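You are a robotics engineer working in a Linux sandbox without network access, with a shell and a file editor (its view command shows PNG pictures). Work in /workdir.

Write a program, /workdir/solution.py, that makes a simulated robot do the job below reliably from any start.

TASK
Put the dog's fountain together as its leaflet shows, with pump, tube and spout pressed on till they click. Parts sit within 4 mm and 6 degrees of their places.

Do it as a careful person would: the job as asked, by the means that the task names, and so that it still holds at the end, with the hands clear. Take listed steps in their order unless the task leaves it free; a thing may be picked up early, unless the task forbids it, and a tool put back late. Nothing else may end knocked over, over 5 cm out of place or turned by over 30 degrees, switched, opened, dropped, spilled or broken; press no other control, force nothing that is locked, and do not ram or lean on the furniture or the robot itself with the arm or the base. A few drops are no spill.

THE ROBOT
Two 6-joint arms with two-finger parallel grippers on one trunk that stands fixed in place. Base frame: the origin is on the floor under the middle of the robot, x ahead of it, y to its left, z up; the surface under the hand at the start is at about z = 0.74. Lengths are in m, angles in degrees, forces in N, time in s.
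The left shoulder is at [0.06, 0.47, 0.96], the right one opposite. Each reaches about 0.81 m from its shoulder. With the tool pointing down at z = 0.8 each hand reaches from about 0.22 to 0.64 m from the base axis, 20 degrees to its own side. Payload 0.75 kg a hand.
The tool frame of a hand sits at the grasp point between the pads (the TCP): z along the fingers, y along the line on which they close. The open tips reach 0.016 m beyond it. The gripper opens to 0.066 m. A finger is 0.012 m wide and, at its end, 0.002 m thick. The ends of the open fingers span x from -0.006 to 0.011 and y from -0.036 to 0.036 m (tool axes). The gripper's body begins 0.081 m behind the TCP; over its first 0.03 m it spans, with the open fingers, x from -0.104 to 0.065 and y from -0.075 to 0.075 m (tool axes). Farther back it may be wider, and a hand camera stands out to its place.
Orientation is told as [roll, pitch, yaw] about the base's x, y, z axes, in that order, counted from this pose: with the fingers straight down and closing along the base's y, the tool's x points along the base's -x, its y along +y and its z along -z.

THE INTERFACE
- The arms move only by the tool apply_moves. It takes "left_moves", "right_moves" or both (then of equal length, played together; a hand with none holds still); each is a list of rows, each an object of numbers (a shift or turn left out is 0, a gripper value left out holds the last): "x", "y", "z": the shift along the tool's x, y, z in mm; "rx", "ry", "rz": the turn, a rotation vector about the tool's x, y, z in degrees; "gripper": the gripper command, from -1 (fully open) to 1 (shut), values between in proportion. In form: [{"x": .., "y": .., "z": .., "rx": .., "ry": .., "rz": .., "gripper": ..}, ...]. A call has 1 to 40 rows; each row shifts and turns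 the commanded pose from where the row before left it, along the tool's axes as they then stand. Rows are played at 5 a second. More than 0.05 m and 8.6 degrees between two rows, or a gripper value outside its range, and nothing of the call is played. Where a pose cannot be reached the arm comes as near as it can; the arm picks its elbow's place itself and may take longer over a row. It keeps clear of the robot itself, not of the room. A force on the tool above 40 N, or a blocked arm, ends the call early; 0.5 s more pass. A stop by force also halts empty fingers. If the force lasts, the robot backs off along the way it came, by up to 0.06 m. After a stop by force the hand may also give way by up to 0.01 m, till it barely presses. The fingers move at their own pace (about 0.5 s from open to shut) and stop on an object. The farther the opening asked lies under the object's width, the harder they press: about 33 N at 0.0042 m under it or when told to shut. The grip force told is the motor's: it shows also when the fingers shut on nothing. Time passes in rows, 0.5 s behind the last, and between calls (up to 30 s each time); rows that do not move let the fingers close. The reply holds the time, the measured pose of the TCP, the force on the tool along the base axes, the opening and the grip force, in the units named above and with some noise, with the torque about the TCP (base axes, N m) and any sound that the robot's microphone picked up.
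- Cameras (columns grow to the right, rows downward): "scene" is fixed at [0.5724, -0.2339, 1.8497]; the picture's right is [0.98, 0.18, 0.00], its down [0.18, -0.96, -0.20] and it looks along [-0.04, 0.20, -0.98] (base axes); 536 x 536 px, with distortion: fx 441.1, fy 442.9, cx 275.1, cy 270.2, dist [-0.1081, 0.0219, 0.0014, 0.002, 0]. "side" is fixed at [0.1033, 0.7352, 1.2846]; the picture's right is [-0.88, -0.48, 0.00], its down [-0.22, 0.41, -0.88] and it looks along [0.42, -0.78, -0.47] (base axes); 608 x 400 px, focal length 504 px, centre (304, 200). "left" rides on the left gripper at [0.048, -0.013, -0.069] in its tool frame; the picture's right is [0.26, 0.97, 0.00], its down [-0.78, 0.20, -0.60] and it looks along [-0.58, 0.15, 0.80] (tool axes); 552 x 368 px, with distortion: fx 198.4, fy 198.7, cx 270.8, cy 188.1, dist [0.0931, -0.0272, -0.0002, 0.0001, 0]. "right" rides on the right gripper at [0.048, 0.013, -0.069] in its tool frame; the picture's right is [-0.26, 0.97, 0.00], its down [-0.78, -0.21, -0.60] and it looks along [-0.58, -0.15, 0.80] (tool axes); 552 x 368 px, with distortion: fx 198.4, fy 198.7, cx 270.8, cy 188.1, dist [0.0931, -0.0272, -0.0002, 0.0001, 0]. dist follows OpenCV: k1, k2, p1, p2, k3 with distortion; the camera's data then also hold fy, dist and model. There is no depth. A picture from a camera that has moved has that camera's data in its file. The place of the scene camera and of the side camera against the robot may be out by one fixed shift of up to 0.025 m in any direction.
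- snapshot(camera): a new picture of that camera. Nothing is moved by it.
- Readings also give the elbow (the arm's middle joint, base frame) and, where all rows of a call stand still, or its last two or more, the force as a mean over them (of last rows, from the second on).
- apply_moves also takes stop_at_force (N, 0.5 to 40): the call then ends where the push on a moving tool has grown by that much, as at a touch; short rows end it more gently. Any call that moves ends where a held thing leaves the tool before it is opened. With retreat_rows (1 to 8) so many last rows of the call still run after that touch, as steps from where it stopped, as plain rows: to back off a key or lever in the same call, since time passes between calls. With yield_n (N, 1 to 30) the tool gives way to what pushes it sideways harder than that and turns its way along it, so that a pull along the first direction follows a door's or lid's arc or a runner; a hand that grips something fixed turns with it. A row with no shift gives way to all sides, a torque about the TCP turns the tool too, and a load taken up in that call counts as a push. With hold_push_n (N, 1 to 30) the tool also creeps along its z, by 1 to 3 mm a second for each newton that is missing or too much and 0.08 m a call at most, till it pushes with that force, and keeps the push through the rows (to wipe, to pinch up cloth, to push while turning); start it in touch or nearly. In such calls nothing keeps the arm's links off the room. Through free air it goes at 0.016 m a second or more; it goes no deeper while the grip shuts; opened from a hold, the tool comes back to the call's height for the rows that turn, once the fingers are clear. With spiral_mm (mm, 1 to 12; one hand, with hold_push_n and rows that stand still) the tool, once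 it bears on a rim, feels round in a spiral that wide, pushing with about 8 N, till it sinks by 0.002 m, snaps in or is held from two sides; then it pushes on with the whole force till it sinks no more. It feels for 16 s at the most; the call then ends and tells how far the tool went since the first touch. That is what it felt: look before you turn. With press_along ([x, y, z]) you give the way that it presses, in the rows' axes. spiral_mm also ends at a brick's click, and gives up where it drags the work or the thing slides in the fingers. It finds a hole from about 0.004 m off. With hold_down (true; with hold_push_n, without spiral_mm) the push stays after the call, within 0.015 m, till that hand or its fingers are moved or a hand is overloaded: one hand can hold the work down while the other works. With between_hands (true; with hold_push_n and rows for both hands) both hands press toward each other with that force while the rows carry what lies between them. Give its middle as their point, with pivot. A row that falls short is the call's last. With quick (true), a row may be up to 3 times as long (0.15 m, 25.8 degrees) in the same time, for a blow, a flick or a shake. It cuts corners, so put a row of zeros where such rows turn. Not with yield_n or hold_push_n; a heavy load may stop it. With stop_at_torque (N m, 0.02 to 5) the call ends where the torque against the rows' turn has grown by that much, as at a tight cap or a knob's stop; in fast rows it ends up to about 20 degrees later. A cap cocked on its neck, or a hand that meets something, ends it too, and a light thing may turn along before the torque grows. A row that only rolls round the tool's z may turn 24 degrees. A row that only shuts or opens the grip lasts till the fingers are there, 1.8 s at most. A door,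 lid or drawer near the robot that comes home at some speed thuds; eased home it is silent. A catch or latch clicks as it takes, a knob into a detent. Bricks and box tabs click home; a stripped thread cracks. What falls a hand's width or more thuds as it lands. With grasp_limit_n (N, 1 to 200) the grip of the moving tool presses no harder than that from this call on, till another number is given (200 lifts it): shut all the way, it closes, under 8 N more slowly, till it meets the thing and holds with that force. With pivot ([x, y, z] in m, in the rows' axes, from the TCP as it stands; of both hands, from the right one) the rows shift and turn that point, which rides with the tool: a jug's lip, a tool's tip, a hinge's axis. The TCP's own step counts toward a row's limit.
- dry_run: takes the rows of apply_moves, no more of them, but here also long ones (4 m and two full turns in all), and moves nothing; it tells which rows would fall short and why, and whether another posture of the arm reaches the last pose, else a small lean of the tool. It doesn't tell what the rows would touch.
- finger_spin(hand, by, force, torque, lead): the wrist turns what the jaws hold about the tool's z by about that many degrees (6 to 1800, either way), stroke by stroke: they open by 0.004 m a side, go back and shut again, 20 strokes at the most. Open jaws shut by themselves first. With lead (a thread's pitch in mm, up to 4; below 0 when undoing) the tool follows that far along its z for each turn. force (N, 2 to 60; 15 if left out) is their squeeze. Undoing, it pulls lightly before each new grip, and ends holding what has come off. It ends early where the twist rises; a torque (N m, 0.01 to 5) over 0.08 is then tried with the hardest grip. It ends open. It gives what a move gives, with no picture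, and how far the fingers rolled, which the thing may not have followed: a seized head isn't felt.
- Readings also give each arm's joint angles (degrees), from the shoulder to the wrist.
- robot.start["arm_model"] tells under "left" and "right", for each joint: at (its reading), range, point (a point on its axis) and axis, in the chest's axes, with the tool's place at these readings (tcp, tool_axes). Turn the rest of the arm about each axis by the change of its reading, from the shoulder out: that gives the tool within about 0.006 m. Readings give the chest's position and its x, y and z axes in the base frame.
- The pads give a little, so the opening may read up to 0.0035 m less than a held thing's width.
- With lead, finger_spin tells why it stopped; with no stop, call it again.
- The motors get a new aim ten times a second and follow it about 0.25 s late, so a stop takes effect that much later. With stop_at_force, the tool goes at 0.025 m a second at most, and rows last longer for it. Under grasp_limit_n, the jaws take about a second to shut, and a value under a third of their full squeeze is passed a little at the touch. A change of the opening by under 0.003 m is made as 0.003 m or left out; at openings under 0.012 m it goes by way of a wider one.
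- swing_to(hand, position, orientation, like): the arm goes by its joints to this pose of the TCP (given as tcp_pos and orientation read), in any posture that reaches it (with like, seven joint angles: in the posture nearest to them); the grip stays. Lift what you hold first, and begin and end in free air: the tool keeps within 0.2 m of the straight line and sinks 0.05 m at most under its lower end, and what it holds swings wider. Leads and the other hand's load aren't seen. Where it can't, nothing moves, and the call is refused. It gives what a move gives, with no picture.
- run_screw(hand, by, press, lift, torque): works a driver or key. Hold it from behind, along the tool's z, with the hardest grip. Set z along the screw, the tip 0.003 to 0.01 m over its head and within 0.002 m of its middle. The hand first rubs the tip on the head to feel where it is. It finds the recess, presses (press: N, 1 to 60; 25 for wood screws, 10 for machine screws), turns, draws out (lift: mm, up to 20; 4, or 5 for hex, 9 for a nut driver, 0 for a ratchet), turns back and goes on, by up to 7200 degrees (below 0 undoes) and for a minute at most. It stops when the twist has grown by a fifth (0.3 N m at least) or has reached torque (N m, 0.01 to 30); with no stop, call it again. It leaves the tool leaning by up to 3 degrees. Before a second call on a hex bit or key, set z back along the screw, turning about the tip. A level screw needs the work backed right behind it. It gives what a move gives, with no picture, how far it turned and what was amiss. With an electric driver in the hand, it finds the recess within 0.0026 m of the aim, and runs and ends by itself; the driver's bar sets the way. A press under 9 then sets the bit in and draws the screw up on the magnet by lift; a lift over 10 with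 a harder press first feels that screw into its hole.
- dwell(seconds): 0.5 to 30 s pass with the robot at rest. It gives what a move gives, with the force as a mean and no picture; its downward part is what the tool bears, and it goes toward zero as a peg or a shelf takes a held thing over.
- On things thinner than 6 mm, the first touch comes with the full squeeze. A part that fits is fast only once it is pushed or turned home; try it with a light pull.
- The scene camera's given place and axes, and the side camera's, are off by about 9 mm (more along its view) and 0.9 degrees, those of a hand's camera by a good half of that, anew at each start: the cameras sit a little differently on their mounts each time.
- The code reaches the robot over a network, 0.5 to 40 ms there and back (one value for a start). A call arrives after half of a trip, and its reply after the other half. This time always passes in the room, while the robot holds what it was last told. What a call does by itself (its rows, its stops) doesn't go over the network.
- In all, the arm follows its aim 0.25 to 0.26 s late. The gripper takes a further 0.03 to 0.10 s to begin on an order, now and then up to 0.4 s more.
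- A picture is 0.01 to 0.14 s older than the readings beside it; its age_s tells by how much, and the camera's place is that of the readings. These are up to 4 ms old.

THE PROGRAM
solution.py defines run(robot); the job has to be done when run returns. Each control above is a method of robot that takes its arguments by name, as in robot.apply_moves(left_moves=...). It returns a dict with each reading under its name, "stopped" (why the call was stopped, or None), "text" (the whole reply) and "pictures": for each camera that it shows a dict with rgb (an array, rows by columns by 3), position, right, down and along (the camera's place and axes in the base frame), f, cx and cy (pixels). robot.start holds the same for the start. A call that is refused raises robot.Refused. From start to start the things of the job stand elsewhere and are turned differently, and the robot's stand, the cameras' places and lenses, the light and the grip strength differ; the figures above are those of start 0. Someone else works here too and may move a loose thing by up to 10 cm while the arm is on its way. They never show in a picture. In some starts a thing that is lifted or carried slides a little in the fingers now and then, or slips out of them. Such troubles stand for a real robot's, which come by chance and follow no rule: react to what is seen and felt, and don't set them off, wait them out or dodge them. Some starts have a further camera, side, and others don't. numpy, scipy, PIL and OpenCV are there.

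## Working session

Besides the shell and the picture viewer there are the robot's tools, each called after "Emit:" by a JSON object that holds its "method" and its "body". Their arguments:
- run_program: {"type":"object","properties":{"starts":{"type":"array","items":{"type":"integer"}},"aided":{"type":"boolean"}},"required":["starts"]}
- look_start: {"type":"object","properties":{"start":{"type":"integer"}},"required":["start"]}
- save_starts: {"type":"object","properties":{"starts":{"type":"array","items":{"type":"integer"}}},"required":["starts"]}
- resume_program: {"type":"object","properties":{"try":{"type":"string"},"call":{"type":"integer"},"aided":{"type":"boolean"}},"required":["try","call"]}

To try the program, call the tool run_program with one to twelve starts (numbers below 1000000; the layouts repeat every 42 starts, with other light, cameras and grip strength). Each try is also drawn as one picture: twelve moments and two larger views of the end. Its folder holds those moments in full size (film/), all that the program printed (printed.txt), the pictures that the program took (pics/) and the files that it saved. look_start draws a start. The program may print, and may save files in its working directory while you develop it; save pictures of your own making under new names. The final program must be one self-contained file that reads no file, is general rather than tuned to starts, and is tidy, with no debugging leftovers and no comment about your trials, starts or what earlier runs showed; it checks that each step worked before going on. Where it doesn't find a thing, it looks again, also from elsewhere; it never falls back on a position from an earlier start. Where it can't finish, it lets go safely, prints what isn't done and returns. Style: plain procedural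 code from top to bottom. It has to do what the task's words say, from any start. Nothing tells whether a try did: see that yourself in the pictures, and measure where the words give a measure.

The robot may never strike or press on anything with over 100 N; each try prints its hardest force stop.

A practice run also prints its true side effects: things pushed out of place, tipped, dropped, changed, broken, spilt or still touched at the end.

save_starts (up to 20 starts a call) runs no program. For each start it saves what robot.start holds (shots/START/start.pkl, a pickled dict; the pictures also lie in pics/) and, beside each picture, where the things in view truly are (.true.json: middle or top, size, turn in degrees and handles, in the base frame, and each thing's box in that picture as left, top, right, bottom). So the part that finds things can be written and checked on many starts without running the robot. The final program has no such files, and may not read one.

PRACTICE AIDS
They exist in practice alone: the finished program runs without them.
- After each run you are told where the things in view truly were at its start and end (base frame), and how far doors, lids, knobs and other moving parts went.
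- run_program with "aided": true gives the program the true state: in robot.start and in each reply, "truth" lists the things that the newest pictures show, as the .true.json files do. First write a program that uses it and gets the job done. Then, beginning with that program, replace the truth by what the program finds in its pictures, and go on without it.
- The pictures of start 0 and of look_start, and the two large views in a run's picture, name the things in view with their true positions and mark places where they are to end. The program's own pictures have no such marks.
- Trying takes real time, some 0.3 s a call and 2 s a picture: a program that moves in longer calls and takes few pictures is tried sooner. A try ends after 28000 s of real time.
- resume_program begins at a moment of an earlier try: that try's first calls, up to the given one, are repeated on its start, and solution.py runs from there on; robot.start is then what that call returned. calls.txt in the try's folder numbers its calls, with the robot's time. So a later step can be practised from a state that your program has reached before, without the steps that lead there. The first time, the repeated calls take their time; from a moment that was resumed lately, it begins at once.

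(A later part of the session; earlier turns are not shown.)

Emit:
{"method": "run_program", "body": {"starts": [1,2,6,7,9,13,16,17,19,22,27,28], "aided": true}}

```text
start 1: the program ran to its end; ended at 50 s after 27 calls; force stops 0; side effects: none; picture: runs/023_start1/film.png
truly, at the start (base frame, m): fountain basin middle [0.551, 0.023, 0.787], turned -94.0 degrees; foam ring middle [0.535, -0.191, 0.761], turned 159.0 degrees; filter tray middle [0.555, 0.233, 0.762], turned -13.0 degrees; carbon filter middle [0.394, 0.32, 0.757], turned -143.0 degrees; carbon filter middle [0.393, 0.208, 0.757], turned 16.0 degrees; drinking plate middle [0.579, -0.374, 0.762], turned -62.0 degrees; water pump middle [0.376, 0.106, 0.77], turned -132.0 degrees; riser tube middle [0.38, -0.108, 0.788], turned -91.0 degrees; spout cap middle [0.357, -0.296, 0.763], turned 141.0 degrees; beige work board middle [0.481, -0.024, 0.749], turned -91.0 degrees
truly, at the end (base frame, m): fountain basin middle [0.551, 0.023, 0.787], turned -94.0 degrees; foam ring middle [0.535, -0.191, 0.761], turned 159.0 degrees; filter tray middle [0.555, 0.233, 0.762], turned -13.0 degrees; carbon filter middle [0.394, 0.32, 0.757], turned -143.0 degrees; carbon filter middle [0.393, 0.208, 0.757], turned 16.0 degrees; drinking plate middle [0.579, -0.374, 0.762], turned -62.0 degrees; water pump middle [0.376, 0.106, 0.77], turned -132.0 degrees; riser tube middle [0.38, -0.108, 0.788], turned -91.0 degrees; spout cap middle [0.357, -0.296, 0.763], turned 141.0 degrees; folded blue shorts middle [0.462, 0.745, 0.764], turned -89.0 degrees; folded grey shorts middle [0.454, 0.742, 0.748], turned -91.0 degrees
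43.528361558914185

start 2: the program ran to its end; ended at 48 s after 27 calls; force stops 0; side effects: none; picture: runs/023_start2/film.png
truly, at the start (base frame, m): fountain basin middle [0.637, -0.204, 0.787], turned 109.0 degrees; foam ring middle [0.373, -0.387, 0.761], turned 24.0 degrees; filter tray middle [0.642, 0.173, 0.762], turned 29.0 degrees; carbon filter middle [0.545, 0.002, 0.757], turned -64.0 degrees; carbon filter middle [0.464, 0.141, 0.757], turned 141.0 degrees; drinking plate middle [0.611, -0.484, 0.762], turned 99.0 degrees; water pump middle [0.427, -0.033, 0.77], turned 149.0 degrees; riser tube middle [0.428, -0.231, 0.788], turned -95.0 degrees; spout cap middle [0.367, -0.21, 0.763], turned -107.0 degrees; beige work board middle [0.535, -0.155, 0.749], turned -95.0 degrees
truly, at the end (base frame, m): fountain basin middle [0.637, -0.204, 0.787], turned 109.0 degrees; foam ring middle [0.373, -0.387, 0.761], turned 24.0 degrees; filter tray middle [0.642, 0.173, 0.762], turned 29.0 degrees; carbon filter middle [0.545, 0.002, 0.757], turned -64.0 degrees; carbon filter middle [0.464, 0.141, 0.757], turned 141.0 degrees; drinking plate middle [0.611, -0.484, 0.762], turned 99.0 degrees; water pump middle [0.427, -0.033, 0.77], turned 149.0 degrees; riser tube middle [0.428, -0.231, 0.788], turned -95.0 degrees; spout cap middle [0.367, -0.21, 0.763], turned -107.0 degrees; folded blue shorts middle [0.512, 0.595, 0.764], turned -89.0 degrees; folded grey shorts middle [0.504, 0.592, 0.748], turned -91.0 degrees
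40.01355242729187

start 6: the program ran to its end; ended at 50 s after 27 calls; force stops 0; side effects: none; picture: runs/023_start6/film.png
truly, at the start (base frame, m): fountain basin middle [0.603, -0.22, 0.787], turned -171.0 degrees; foam ring middle [0.406, -0.562, 0.761], turned 131.0 degrees; filter tray middle [0.567, 0.004, 0.762], turned -153.0 degrees; carbon filter middle [0.36, 0.054, 0.757], turned -53.0 degrees; carbon filter middle [0.336, -0.057, 0.757], turned -44.0 degrees; drinking plate middle [0.571, -0.529, 0.762], turned 108.0 degrees; water pump middle [0.34, -0.176, 0.77], turned 115.0 degrees; riser tube middle [0.369, -0.364, 0.788], turned -89.0 degrees; spout cap middle [0.326, -0.306, 0.763], turned 180.0 degrees; beige work board middle [0.469, -0.278, 0.749], turned -89.0 degrees
truly, at the end (base frame, m): fountain basin middle [0.603, -0.22, 0.787], turned -171.0 degrees; foam ring middle [0.406, -0.562, 0.761], turned 131.0 degrees; filter tray middle [0.567, 0.004, 0.762], turned -153.0 degrees; carbon filter middle [0.36, 0.054, 0.757], turned -53.0 degrees; carbon filter middle [0.336, -0.057, 0.757], turned -44.0 degrees; drinking plate middle [0.571, -0.529, 0.762], turned 108.0 degrees; water pump middle [0.34, -0.176, 0.77], turned 115.0 degrees; riser tube middle [0.369, -0.364, 0.788], turned -89.0 degrees; spout cap middle [0.326, -0.306, 0.763], turned 180.0 degrees; folded blue shorts middle [0.462, 0.445, 0.764], turned -89.0 degrees; folded grey shorts middle [0.454, 0.442, 0.748], turned -91.0 degrees; beige work board middle [0.469, -0.278, 0.749], turned -89.0 degrees
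43.032904863357544

start 7: the program ran to its end; ended at 49 s after 27 calls; force stops 0; side effects: none; picture: runs/023_start7/film.png
truly, at the start (base frame, m): fountain basin middle [0.513, -0.176, 0.787], turned 84.0 degrees; foam ring middle [0.321, -0.015, 0.76], turned -96.0 degrees; filter tray middle [0.583, 0.215, 0.762], turned -94.0 degrees; carbon filter middle [0.414, 0.271, 0.757], turned -28.0 degrees; carbon filter middle [0.417, 0.034, 0.757], turned -36.0 degrees; drinking plate middle [0.525, -0.451, 0.762], turned 89.0 degrees; water pump middle [0.38, 0.112, 0.77], turned 21.0 degrees; riser tube middle [0.376, -0.219, 0.788], turned -94.0 degrees; spout cap middle [0.369, -0.115, 0.763], turned -98.0 degrees; beige work board middle [0.483, -0.142, 0.749], turned -94.0 degrees
truly, at the end (base frame, m): fountain basin middle [0.513, -0.176, 0.787], turned 84.0 degrees; foam ring middle [0.321, -0.015, 0.76], turned -96.0 degrees; filter tray middle [0.583, 0.215, 0.762], turned -94.0 degrees; carbon filter middle [0.414, 0.271, 0.757], turned -28.0 degrees; carbon filter middle [0.417, 0.034, 0.757], turned -36.0 degrees; drinking plate middle [0.525, -0.451, 0.762], turned 89.0 degrees; water pump middle [0.38, 0.112, 0.77], turned 21.0 degrees; riser tube middle [0.376, -0.219, 0.788], turned -94.0 degrees; spout cap middle [0.369, -0.115, 0.763], turned -98.0 degrees; folded blue shorts middle [0.462, 0.645, 0.764], turned -89.0 degrees; folded grey shorts middle [0.454, 0.642, 0.748], turned -91.0 degrees
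40.35575890541077

start 9: the program ran to its end; ended at 49 s after 27 calls; force stops 0; side effects: none; picture: runs/023_start9/film.png
truly, at the start (base frame, m): fountain basin middle [0.586, -0.07, 0.787], turned -146.0 degrees; foam ring middle [0.363, -0.106, 0.761], turned 3.0 degrees; filter tray middle [0.576, 0.202, 0.762], turned 151.0 degrees; carbon filter middle [0.367, 0.301, 0.757], turned -40.0 degrees; carbon filter middle [0.375, 0.092, 0.757], turned 176.0 degrees; drinking plate middle [0.538, -0.286, 0.762], turned -178.0 degrees; water pump middle [0.385, 0.025, 0.77], turned -70.0 degrees; riser tube middle [0.369, -0.162, 0.788], turned -89.0 degrees; spout cap middle [0.346, -0.214, 0.763], turned 76.0 degrees; beige work board middle [0.468, -0.075, 0.749], turned -89.0 degrees
truly, at the end (base frame, m): fountain basin middle [0.586, -0.07, 0.787], turned -146.0 degrees; foam ring middle [0.363, -0.106, 0.761], turned 3.0 degrees; filter tray middle [0.576, 0.202, 0.762], turned 151.0 degrees; carbon filter middle [0.367, 0.301, 0.757], turned -40.0 degrees; carbon filter middle [0.375, 0.092, 0.757], turned 176.0 degrees; drinking plate middle [0.538, -0.286, 0.762], turned -178.0 degrees; water pump middle [0.385, 0.025, 0.77], turned -70.0 degrees; riser tube middle [0.369, -0.162, 0.788], turned -89.0 degrees; spout cap middle [0.346, -0.214, 0.763], turned 76.0 degrees; folded blue shorts middle [0.462, 0.645, 0.764], turned -89.0 degrees; folded grey shorts middle [0.454, 0.642, 0.748], turned -91.0 degrees
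41.62272906303406

start 13: the program ran to its end; ended at 50 s after 27 calls; force stops 0; side effects: none; picture: runs/023_start13/film.png
truly, at the start (base frame, m): fountain basin middle [0.604, 0.053, 0.787], turned -161.0 degrees; foam ring middle [0.532, -0.105, 0.761], turned -46.0 degrees; filter tray middle [0.602, 0.305, 0.762], turned 47.0 degrees; carbon filter middle [0.397, 0.313, 0.757], turned 149.0 degrees; carbon filter middle [0.375, 0.173, 0.757], turned -149.0 degrees; drinking plate middle [0.594, -0.313, 0.762], turned -63.0 degrees; water pump middle [0.371, 0.1, 0.77], turned -90.0 degrees; riser tube middle [0.371, -0.075, 0.788], turned -90.0 degrees; spout cap middle [0.345, -0.155, 0.763], turned -84.0 degrees; beige work board middle [0.471, 0.01, 0.749], turned -90.0 degrees
truly, at the end (base frame, m): fountain basin middle [0.604, 0.053, 0.787], turned -161.0 degrees; foam ring middle [0.532, -0.105, 0.761], turned -46.0 degrees; filter tray middle [0.602, 0.305, 0.762], turned 47.0 degrees; carbon filter middle [0.397, 0.313, 0.757], turned 149.0 degrees; carbon filter middle [0.375, 0.173, 0.757], turned -149.0 degrees; drinking plate middle [0.594, -0.313, 0.762], turned -63.0 degrees; water pump middle [0.371, 0.1, 0.77], turned -90.0 degrees; riser tube middle [0.371, -0.075, 0.788], turned -90.0 degrees; spout cap middle [0.345, -0.155, 0.763], turned -84.0 degrees; folded blue shorts middle [0.462, 0.745, 0.764], turned -89.0 degrees; folded grey shorts middle [0.454, 0.742, 0.748], turned -91.0 degrees
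42.462608337402344

start 16: the program ran to its end; ended at 49 s after 27 calls; force stops 0; side effects: none; picture: runs/023_start16/film.png
truly, at the start (base frame, m): fountain basin middle [0.539, 0.003, 0.787], turned 172.0 degrees; foam ring middle [0.271, 0.168, 0.76], turned 0.0 degrees; filter tray middle [0.558, 0.304, 0.762], turned -5.0 degrees; carbon filter middle [0.397, 0.357, 0.757], turned 175.0 degrees; carbon filter middle [0.523, 0.161, 0.757], turned 109.0 degrees; drinking plate middle [0.528, -0.308, 0.762], turned -104.0 degrees; water pump middle [0.363, 0.17, 0.77], turned 106.0 degrees; riser tube middle [0.334, -0.037, 0.788], turned -92.0 degrees; spout cap middle [0.374, -0.18, 0.763], turned 146.0 degrees; beige work board middle [0.436, 0.045, 0.749], turned -92.0 degrees
truly, at the end (base frame, m): fountain basin middle [0.539, 0.003, 0.787], turned 172.0 degrees; foam ring middle [0.271, 0.168, 0.76], turned 0.0 degrees; filter tray middle [0.558, 0.304, 0.762], turned -5.0 degrees; carbon filter middle [0.397, 0.357, 0.757], turned 175.0 degrees; carbon filter middle [0.523, 0.161, 0.757], turned 109.0 degrees; drinking plate middle [0.528, -0.308, 0.762], turned -104.0 degrees; water pump middle [0.363, 0.17, 0.77], turned 106.0 degrees; riser tube middle [0.334, -0.037, 0.788], turned -92.0 degrees; spout cap middle [0.374, -0.18, 0.763], turned 146.0 degrees; folded blue shorts middle [0.412, 0.745, 0.764], turned -89.0 degrees; folded grey shorts middle [0.404, 0.742, 0.748], turned -91.0 degrees
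42.09540271759033

start 17: the program ran to its end; ended at 51 s after 27 calls; force stops 0; side effects: none; picture: runs/023_start17/film.png
truly, at the start (base frame, m): fountain basin middle [0.555, -0.079, 0.787], turned 106.0 degrees; foam ring middle [0.286, -0.272, 0.761], turned 51.0 degrees; filter tray middle [0.552, 0.192, 0.762], turned 43.0 degrees; carbon filter middle [0.326, 0.25, 0.757], turned -111.0 degrees; carbon filter middle [0.376, 0.136, 0.757], turned -53.0 degrees; drinking plate middle [0.536, -0.398, 0.762], turned -159.0 degrees; water pump middle [0.356, 0.007, 0.77], turned -179.0 degrees; riser tube middle [0.325, -0.199, 0.788], turned -90.0 degrees; spout cap middle [0.268, -0.391, 0.763], turned -50.0 degrees; beige work board middle [0.425, -0.114, 0.749], turned -90.0 degrees
truly, at the end (base frame, m): fountain basin middle [0.555, -0.079, 0.787], turned 106.0 degrees; foam ring middle [0.286, -0.272, 0.761], turned 51.0 degrees; filter tray middle [0.552, 0.192, 0.762], turned 43.0 degrees; carbon filter middle [0.326, 0.25, 0.757], turned -111.0 degrees; carbon filter middle [0.376, 0.136, 0.757], turned -53.0 degrees; drinking plate middle [0.536, -0.398, 0.762], turned -159.0 degrees; water pump middle [0.356, 0.007, 0.77], turned -179.0 degrees; riser tube middle [0.325, -0.199, 0.788], turned -90.0 degrees; spout cap middle [0.268, -0.391, 0.763], turned -50.0 degrees; folded blue shorts middle [0.412, 0.595, 0.764], turned -89.0 degrees; folded grey shorts middle [0.404, 0.592, 0.748], turned -91.0 degrees
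42.47601556777954

start 19: the program ran to its end; ended at 50 s after 27 calls; force stops 0; side effects: none; picture: runs/023_start19/film.png
truly, at the start (base frame, m): fountain basin middle [0.531, -0.062, 0.787], turned 86.0 degrees; foam ring middle [0.331, -0.042, 0.761], turned -49.0 degrees; filter tray middle [0.556, 0.315, 0.762], turned -159.0 degrees; carbon filter middle [0.349, 0.303, 0.757], turned -148.0 degrees; carbon filter middle [0.36, 0.15, 0.757], turned 26.0 degrees; drinking plate middle [0.541, -0.315, 0.762], turned 151.0 degrees; water pump middle [0.595, 0.15, 0.77], turned 71.0 degrees; riser tube middle [0.362, -0.113, 0.788], turned -92.0 degrees; spout cap middle [0.364, 0.042, 0.763], turned -22.0 degrees; beige work board middle [0.466, -0.032, 0.749], turned -92.0 degrees
truly, at the end (base frame, m): fountain basin middle [0.531, -0.062, 0.787], turned 86.0 degrees; foam ring middle [0.331, -0.042, 0.761], turned -49.0 degrees; filter tray middle [0.556, 0.315, 0.762], turned -159.0 degrees; carbon filter middle [0.349, 0.303, 0.757], turned -148.0 degrees; carbon filter middle [0.36, 0.15, 0.757], turned 26.0 degrees; drinking plate middle [0.541, -0.315, 0.762], turned 151.0 degrees; water pump middle [0.595, 0.15, 0.77], turned 71.0 degrees; riser tube middle [0.362, -0.113, 0.788], turned -92.0 degrees; spout cap middle [0.364, 0.042, 0.763], turned -22.0 degrees; folded blue shorts middle [0.412, 0.745, 0.764], turned -89.0 degrees; folded grey shorts middle [0.404, 0.742, 0.748], turned -91.0 degrees
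42.19968128204346

start 22: the program ran to its end; ended at 50 s after 27 calls; force stops 0; side effects: none; picture: runs/023_start22/film.png
truly, at the start (base frame, m): fountain basin middle [0.582, -0.199, 0.787], turned -12.0 degrees; foam ring middle [0.388, -0.43, 0.761], turned -160.0 degrees; filter tray middle [0.592, 0.183, 0.762], turned 126.0 degrees; carbon filter middle [0.43, 0.243, 0.757], turned 62.0 degrees; carbon filter middle [0.393, 0.102, 0.757], turned -151.0 degrees; drinking plate middle [0.581, -0.43, 0.762], turned 144.0 degrees; water pump middle [0.458, -0.04, 0.77], turned 35.0 degrees; riser tube middle [0.393, -0.241, 0.788], turned -91.0 degrees; spout cap middle [0.313, -0.18, 0.758], turned 156.0 degrees; beige work board middle [0.495, -0.158, 0.749], turned -91.0 degrees
truly, at the end (base frame, m): fountain basin middle [0.582, -0.199, 0.787], turned -12.0 degrees; foam ring middle [0.388, -0.43, 0.761], turned -160.0 degrees; filter tray middle [0.592, 0.183, 0.762], turned 126.0 degrees; carbon filter middle [0.43, 0.243, 0.757], turned 62.0 degrees; carbon filter middle [0.393, 0.102, 0.757], turned -151.0 degrees; drinking plate middle [0.581, -0.43, 0.762], turned 144.0 degrees; water pump middle [0.458, -0.04, 0.77], turned 35.0 degrees; riser tube middle [0.393, -0.241, 0.788], turned -91.0 degrees; spout cap middle [0.313, -0.18, 0.758], turned 156.0 degrees; folded blue shorts middle [0.462, 0.545, 0.764], turned -89.0 degrees; folded grey shorts middle [0.454, 0.542, 0.748], turned -91.0 degrees
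41.785218954086304

start 27: the program ran to its end; ended at 50 s after 27 calls; force stops 0; side effects: none; picture: runs/023_start27/film.png
truly, at the start (base frame, m): fountain basin middle [0.587, -0.099, 0.787], turned 5.0 degrees; foam ring middle [0.425, -0.27, 0.761], turned 152.0 degrees; filter tray middle [0.608, 0.119, 0.762], turned 12.0 degrees; carbon filter middle [0.579, 0.288, 0.757], turned 56.0 degrees; carbon filter middle [0.423, 0.172, 0.757], turned 68.0 degrees; drinking plate middle [0.566, -0.331, 0.762], turned -93.0 degrees; water pump middle [0.463, 0.307, 0.77], turned -176.0 degrees; riser tube middle [0.402, -0.151, 0.788], turned -93.0 degrees; spout cap middle [0.377, -0.359, 0.763], turned -115.0 degrees; beige work board middle [0.506, -0.071, 0.749], turned -93.0 degrees
truly, at the end (base frame, m): fountain basin middle [0.587, -0.099, 0.787], turned 5.0 degrees; foam ring middle [0.425, -0.27, 0.761], turned 152.0 degrees; filter tray middle [0.608, 0.119, 0.762], turned 12.0 degrees; carbon filter middle [0.579, 0.288, 0.757], turned 56.0 degrees; carbon filter middle [0.423, 0.172, 0.757], turned 68.0 degrees; drinking plate middle [0.566, -0.331, 0.762], turned -93.0 degrees; water pump middle [0.463, 0.307, 0.77], turned -176.0 degrees; riser tube middle [0.402, -0.151, 0.788], turned -93.0 degrees; spout cap middle [0.377, -0.359, 0.763], turned -115.0 degrees; folded blue shorts middle [0.462, 0.645, 0.764], turned -89.0 degrees; folded grey shorts middle [0.454, 0.642, 0.748], turned -91.0 degrees
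41.76260828971863

start 28: the program ran to its end; ended at 50 s after 27 calls; force stops 0; side effects: none; picture: runs/023_start28/film.png
truly, at the start (base frame, m): fountain basin middle [0.559, -0.016, 0.787], turned -3.0 degrees; foam ring middle [0.344, -0.281, 0.761], turned 35.0 degrees; filter tray middle [0.566, 0.3, 0.762], turned 96.0 degrees; carbon filter middle [0.377, 0.323, 0.757], turned -14.0 degrees; carbon filter middle [0.364, 0.14, 0.757], turned 163.0 degrees; drinking plate middle [0.593, -0.266, 0.762], turned 16.0 degrees; water pump middle [0.396, 0.061, 0.77], turned -40.0 degrees; riser tube middle [0.379, -0.132, 0.788], turned -90.0 degrees; spout cap middle [0.404, -0.191, 0.763], turned 54.0 degrees; beige work board middle [0.479, -0.046, 0.749], turned -90.0 degrees
truly, at the end (base frame, m): fountain basin middle [0.559, -0.016, 0.787], turned -3.0 degrees; foam ring middle [0.344, -0.281, 0.761], turned 35.0 degrees; filter tray middle [0.566, 0.3, 0.762], turned 96.0 degrees; carbon filter middle [0.377, 0.323, 0.757], turned -14.0 degrees; carbon filter middle [0.364, 0.14, 0.757], turned 163.0 degrees; drinking plate middle [0.593, -0.266, 0.762], turned 16.0 degrees; water pump middle [0.396, 0.061, 0.77], turned -40.0 degrees; riser tube middle [0.379, -0.132, 0.788], turned -90.0 degrees; spout cap middle [0.404, -0.191, 0.763], turned 54.0 degrees; folded blue shorts middle [0.462, 0.645, 0.764], turned -89.0 degrees; folded grey shorts middle [0.454, 0.642, 0.748], turned -91.0 degrees
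41.47769212722778
```

```bash
cd /workdir; ls; ls work work/src; wc -l work/src/*
```

```text
pics
runs
shots
solution.py
start0
work
work:
__pycache__
a.png
b.png
basin.pkl
cal_007_start10.pkl
cal_007_start11.pkl
calfit.py
dev.py
exp.py
fit.py
full_exp.py
geo.py
lib.py
list.txt
m0.png
m12.png
m18.png
m24.png
m6.png
mont.py
o1.txt
plate.pkl
plot.py
poses1.pkl
rep.py
sheet.py
src
stats.py
t.py
tfind.py
tray.pkl

work/src:
p0_head.py
p1_arm.py
p2_shapes.py
p3_vision.py
p4_estimate.py
p5_find.py
p6_travel.py
  120 work/src/p0_head.py
  251 work/src/p1_arm.py
  158 work/src/p2_shapes.py
  144 work/src/p3_vision.py
  161 work/src/p4_estimate.py
   78 work/src/p5_find.py
   60 work/src/p6_travel.py
  972 total
```

```bash
cd /workdir/work; cat src/p0_head.py src/p1_arm.py
```

```text
"""Puts the dog's fountain together: pump, foam ring, tube, tray, two filters, plate and spout.

Lengths are in metres and angles in radians. A pose is a 4 x 4 matrix in the base frame.
"""
from types import SimpleNamespace

import cv2
import numpy as np

DEG = np.pi / 180
MM = 0.001
HANDS = ("left", "right")

# All that the program knows; run() fills it in.
world = SimpleNamespace()


class Trouble(Exception):
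    """A step did not work out."""


# ---------------------------------------------------------------- geometry

def turn(vector):
    return cv2.Rodrigues(np.array(vector, float))[0]


def turn_vector(matrix):
    return cv2.Rodrigues(np.ascontiguousarray(matrix))[0].ravel()


def about_x(angle):
    c, s = np.cos(angle), np.sin(angle)
    return np.array([[1, 0, 0], [0, c, -s], [0, s, c]])


def about_y(angle):
    c, s = np.cos(angle), np.sin(angle)
    return np.array([[c, 0, s], [0, 1, 0], [-s, 0, c]])


def about_z(angle):
    c, s = np.cos(angle), np.sin(angle)
    return np.array([[c, -s, 0], [s, c, 0], [0, 0, 1]])


def pose_of(position, axes=None):
    pose = np.eye(4)
    pose[:3, 3] = position
    if axes is not None:
        pose[:3, :3] = axes
    return pose


def inverse(pose):
    return pose_of(-pose[:3, :3].T @ pose[:3, 3], pose[:3, :3].T)


def apply(pose, points):
    return np.asarray(points) @ pose[:3, :3].T + pose[:3, 3]


def shifted(pose, shift):
    return pose_of(pose[:3, 3] + shift, pose[:3, :3])


def raised(pose, height):
    return shifted(pose, [0, 0, height])


def unit(vectors):
    return vectors / (np.linalg.norm(vectors, axis=-1, keepdims=True) + 1e-12)


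def wrap(angle, period=2 * np.pi):
    return (angle + period / 2) % period - period / 2


def yaw_of(pose):
    return np.arctan2(pose[1, 0], pose[0, 0])


def tilt_of(pose):
    return np.arccos(np.clip(pose[2, 2], -1, 1))


def pose_from(step):
    """The pose of a small step: three shifts and a rotation vector."""
    return pose_of(step[:3], turn(step[3:]))


def step_from(pose):
    return np.r_[pose[:3, 3], turn_vector(pose[:3, :3])]


def adjoint(pose):
    """Carries a small step from the frame that the pose describes into the frame that it is given in."""
    x, y, z = pose[:3, 3]
    matrix = np.zeros((6, 6))
    matrix[:3, :3] = matrix[3:, 3:] = pose[:3, :3]
    matrix[:3, 3:] = np.array([[0, -z, y], [z, 0, -x], [-y, x, 0]]) @ pose[:3, :3]
    return matrix


def squared(axes):
    """The rotation nearest to a matrix."""
    left, _, right = np.linalg.svd(axes)
    return left @ right


def between(first, second, share):
    swing = turn_vector(second[:3, :3] @ first[:3, :3].T)
    return pose_of(first[:3, 3] + share * (second[:3, 3] - first[:3, 3]), turn(share * swing) @ first[:3, :3])


def gap_between(first, second):
    """Distance and angle from one pose to another."""
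    cosine = (np.sum(first[:3, :3] * second[:3, :3]) - 1) / 2
    return np.linalg.norm(first[:3, 3] - second[:3, 3]), np.arccos(np.clip(cosine, -1, 1))


# ---------------------------------------------------------------- the arms

SHOULDER = {"left": np.array([0.06, 0.47, 0.96]), "right": np.array([0.06, -0.47, 0.96])}
UPPER_ARM, FOREARM, HAND_LENGTH = 0.3058, 0.300, 0.1997
REACH = 0.594                                        # from shoulder to wrist, with the elbow still bent
STIFFNESS = np.array([43, 265, 227, 10.4, 37, 10.4])  # of the joints, N m per radian
POINTING_DOWN = np.diag([-1.0, 1.0, -1.0])
OPEN = 0.066
TIP = 0.016                                          # the fingertips reach this far beyond the TCP


def links(hand, q):
    """The tool's pose at the joint angles q, with the axis of each joint and a point on it."""
    waist = about_z(q[0])
    fore = waist @ about_y(q[1] + q[2])
    rolled = fore @ about_z(q[3])
    axes = rolled @ about_y(q[4]) @ about_z(q[5])
    elbow = SHOULDER[hand] + UPPER_ARM * (waist @ about_y(q[1]))[:, 2]
    wrist = elbow + FOREARM * fore[:, 2]
    joint_axes = np.array([waist[:, 2], waist[:, 1], waist[:, 1], fore[:, 2], rolled[:, 1], axes[:, 2]])
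    points = np.array([SHOULDER[hand], SHOULDER[hand], elbow, wrist, wrist, wrist])
    return pose_of(wrist + HAND_LENGTH * axes[:, 2], axes), joint_axes, points


def solve_joints(hand, pose):
    wrist = pose[:3, 3] - HAND_LENGTH * pose[:3, 2] - SHOULDER[hand]
    elbow = np.arccos(np.clip((wrist @ wrist - UPPER_ARM ** 2 - FOREARM ** 2) / (2 * UPPER_ARM * FOREARM), -1, 1))
    waist = np.arctan2(wrist[1], wrist[0])
    shoulder = np.arctan2(np.hypot(wrist[0], wrist[1]), wrist[2])
    shoulder -= np.arctan2(FOREARM * np.sin(elbow), UPPER_ARM + FOREARM * np.cos(elbow))
    rest = (about_z(waist) @ about_y(shoulder + elbow)).T @ pose[:3, :3]
    return np.array([waist, shoulder, elbow, np.arctan2(rest[1, 2], rest[0, 2]),
                     np.arccos(np.clip(rest[2, 2], -1, 1)), np.arctan2(rest[2, 1], -rest[2, 0])])


def tool_pose(hand, q=None):
    """Where the tool truly is, given what has been learnt of the arm's errors."""
    arm = world.arms[hand]
    return shifted(links(hand, (arm.q if q is None else q) + arm.error[:6])[0], arm.error[6:9])


def joints_for(hand, pose):
    """The joint readings at which the tool truly has this pose."""
    error = world.arms[hand].error
    return solve_joints(hand, shifted(pose, -error[6:9])) - error[:6]


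def jacobian(hand, q, point):
    """Shift and turn of a point that rides with the tool, per radian of each joint."""
    error = world.arms[hand].error
    _, axes, points = links(hand, q + error[:6])
    return np.hstack([np.cross(axes, point - error[6:9] - points), axes]).T


def stretch(hand, pose):
    """Distance from the shoulder to the wrist that a pose asks for."""
    q = joints_for(hand, pose)
    if q[2] + world.arms[hand].error[2] > 1e-6:
        return np.sqrt(UPPER_ARM ** 2 + FOREARM ** 2 + 2 * UPPER_ARM * FOREARM * np.cos(q[2]))
    return np.linalg.norm(pose[:3, 3] - HAND_LENGTH * pose[:3, 2] - SHOULDER[hand] - world.arms[hand].error[6:9])


def reachable(hand, pose):
    q = joints_for(hand, pose) / DEG
    return 0.24 < stretch(hand, pose) < REACH and q[1] < 78 and abs(q[3]) < 80 and 14 < q[4] < 120 and abs(q[5]) < 160


def within_reach(hand, pose):
    """The pose, drawn toward the shoulder as far as needed."""
    inward = unit((SHOULDER[hand] - pose[:3, 3] + HAND_LENGTH * pose[:3, 2]) * [1, 1, 0])
    for _ in range(4):
        pose = shifted(pose, inward * max(0, stretch(hand, pose) - REACH))
    return pose


def bearing(hand, point):
    return np.arctan2(point[1] - SHOULDER[hand][1], point[0] - SHOULDER[hand][0])


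def hand_axes(heading, lean=0.0):
    """Tool axes with the jaws closing level and across the heading, the fingers leaning along it."""
    return about_z(heading) @ about_y(-lean) @ POINTING_DOWN


def take_readings(reply):
    for hand, arm in world.arms.items():
        roll, pitch, yaw = np.array(reply[hand + "_orientation"]) * DEG
        axes = about_z(yaw) @ about_y(pitch) @ about_x(roll) @ POINTING_DOWN
        arm.q = solve_joints(hand, pose_of(reply[hand + "_tcp_pos"], axes))
        arm.angles = reply[hand + "_joint angles"]
        arm.width = reply[hand + "_gripper_width"]
        arm.force = np.array(reply.get(hand + "_mean force", reply[hand + "_wrist_force"]))
    world.clicks += any(line.startswith("heard") and ("snap" in line or "click" in line)
                        for line in reply["text"].splitlines())


def leads(hand, q):
    """How far the command has to lead each joint when it turns backward (row 0) or forward (row 1)."""
    upper, fore = np.sin(q[1]), np.sin(q[1] + q[2])
    return world.arms[hand].trim + DEG * np.array([
        [-0.25, -0.25 - 1.55 * upper - 0.76 * fore, -1.15, -0.08, -0.1, -0.3],
        [0.2, 0.1 - 0.62 * upper - 0.1 * fore, -0.12, 0.08, 0.1, 0.3]])


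def play(hand, commands, rest=0, **options):
    """Send joint commands as rows of apply_moves."""
    arm = world.arms[hand]
    rows, last = [], links(hand, arm.command)[0]
    for command in commands:
        first, goal = last, links(hand, command)[0]
        distance, angle = gap_between(first, goal)
        count = int(max(distance / 0.048, angle / (8.3 * DEG))) + 1
        for i in range(count):
            following = between(first, goal, (i + 1) / count)
            values = step_from(inverse(last) @ following) / np.repeat([MM, DEG], 3)
            rows.append(dict(zip(("x", "y", "z", "rx", "ry", "rz"), values.tolist())))
            last = following
    rows += [{}] * rest
    for first in range(0, len(rows), 40):
        reply = world.robot.apply_moves(**{hand + "_moves": rows[first:first + 40]}, **options)
        take_readings(reply)
        if reply["stopped"]:
            arm.command = arm.q.copy()
            raise Trouble(f"the {hand} arm was stopped: {reply['stopped']}")
    arm.command = np.array(commands[-1])


def anchor(hand, pose):
    """Swing to a pose in free air; the arm's command is then known exactly."""
    arm = world.arms[hand]
    q = joints_for(hand, pose)
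    read = links(hand, q)[0]
    axes = read[:3, :3] @ POINTING_DOWN
    angles = np.array([np.arctan2(axes[2, 1], axes[2, 2]), -np.arcsin(axes[2, 0]), yaw_of(axes)]) / DEG
    take_readings(world.robot.swing_to(hand=hand, position=read[:3, 3].tolist(), orientation=angles.tolist(),
                                       like=list(arm.angles)))
    arm.command = q


def follow(hand, poses, rest=0):
    """Go through poses, with each joint's command leading by its friction and sag."""
    arm = world.arms[hand]
    commands, last = [], arm.q
    for pose in poses:
        q = joints_for(hand, pose)
        moving = np.abs(q - last) > 0.12 * DEG
        arm.forward = np.where(moving, q > last, arm.forward)
        last = np.where(moving, q, last)
        lead = leads(hand, q)
        commands.append(q + np.where(arm.forward, lead[1], lead[0]))
    play(hand, commands, rest)


def straight(first, second, step=0.03):
    distance, angle = gap_between(first, second)
    count = int(max(distance / step, angle / (6 * DEG))) + 1
    return [between(first, second, (i + 1) / count) for i in range(count)]


def glide(hand, goal, step=0.03):
    follow(hand, [within_reach(hand, pose) for pose in straight(tool_pose(hand), goal, step)])


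def nudge(hand, goal, point, lift=True, free=True):
    """One fine correction of a point on the tool. The wrist has little friction and does the sideways
    part; the shoulder does the height; waist and elbow rest."""
    arm = world.arms[hand]
    now = tool_pose(hand)
    miss = apply(goal, point) - apply(now, point)
    twist = turn_vector(goal[:3, :3] @ now[:3, :3].T)[2]
    rates = jacobian(hand, arm.q, apply(now, point))
    used, rows = ([1, 3, 4, 5], [0, 1, 2, 5]) if lift else ([3, 4, 5], [0, 1, 5])
    wanted = arm.q.copy()
    wanted[used] += np.linalg.solve(rates[rows][:, used], np.r_[miss, 0, 0, twist][rows])
    lead = leads(hand, arm.q)
    command = wanted + lead.mean(0)
    if lift:
        arm.forward[1] = wanted[1] > arm.q[1]
        command[1] = wanted[1] + lead[int(arm.forward[1]), 1]
    # The robot ignores very small changes of its aim; a short roll to and fro makes it take them.
    play(hand, [command + [0, 0, 0, 0, 0, 1.3 * DEG], command])
    if free:
        off = np.clip(wanted - arm.q, -0.6 * DEG, 0.6 * DEG)
        arm.trim[:, 3:] += 0.2 * off[3:]
        arm.trim[int(arm.forward[1]), 1] += 0.4 * off[1] * lift
        arm.trim = np.clip(arm.trim, -DEG, DEG)


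def settle(hand, goal, across=0.7 * MM, height=1.5 * MM, point=(0, 0, 0)):
    """Correct until a point on the tool is where the goal has it."""
    arm = world.arms[hand]
    for attempt in range(12):
        now = tool_pose(hand)
        miss = apply(goal, point) - apply(now, point)
        off = joints_for(hand, goal) - arm.q
        if attempt < 3 and max(abs(off[0]) / 0.4, abs(off[2]) / 0.8) > DEG:
            follow(hand, [goal])
            off = np.clip(joints_for(hand, goal) - arm.q, -DEG, DEG)
            arm.trim[arm.forward[:3].astype(int), [0, 1, 2]] += 0.5 * off[:3]
        elif np.hypot(miss[0], miss[1]) > across or abs(miss[2]) > height:
            nudge(hand, goal, point, lift=abs(miss[2]) > 0.7 * height)
        else:
            return True
    return False


def lower(hand, goal, point, entry, across):
    """Go down to the goal in short steps, lined up before the height `entry` is passed.
    Returns the height above the goal at which the hand came to rest."""
    def miss():
        return apply(tool_pose(hand), point) - apply(goal, point)

    stalls = 0
    for _ in range(60):
        before = miss()
        above = before[2] > entry + 0.7 * MM
        if above and before[2] < entry + 5 * MM and np.hypot(before[0], before[1]) > across and stalls > -6:
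            stalls -= 1
            nudge(hand, raised(goal, before[2]), point, lift=False)
            continue
        step = np.clip((before[2] - entry) / 2, 3.5 * MM, 10 * MM)
        nudge(hand, raised(goal, before[2] - step - 1.5 * MM * max(stalls, 0)), point, free=before[2] - step > entry)
        if before[2] - miss()[2] > 1.0 * MM:
            stalls = min(stalls, 0)
        elif not above or stalls >= 0:
            stalls = max(stalls, 0) + 1
        if stalls >= 2 + above or miss()[2] < -4 * MM:
            break
    return miss()[2]


def bear_down(hand, goal, point, force, rest=1):
    """Push straight down through a point on the tool, wherever its height has come to be."""
    arm = world.arms[hand]
    now = apply(tool_pose(hand), point)
    q = joints_for(hand, raised(goal, now[2] - apply(goal, point)[2]))
    q[[0, 2]] = arm.q[[0, 2]]
    rates = jacobian(hand, q, apply(tool_pose(hand, q), point))
    miss = np.r_[apply(goal, point)[:2], now[2]] - apply(tool_pose(hand, q), point)
    q[[1, 3, 4]] += np.linalg.solve(rates[:3, [1, 3, 4]], miss)
    lead = leads(hand, q)
    command = q + lead.mean(0) - force * rates[2] / STIFFNESS
    command[1] += (lead[1, 1] - lead[0, 1]) / 2
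    play(hand, [command], rest)


def set_jaws(hand, width, squeeze=200):
    row = {"gripper": float(np.clip(1 - 2 * width / OPEN, -1, 1))}
    take_readings(world.robot.apply_moves(**{hand + "_moves": [row]}, grasp_limit_n=squeeze))
```

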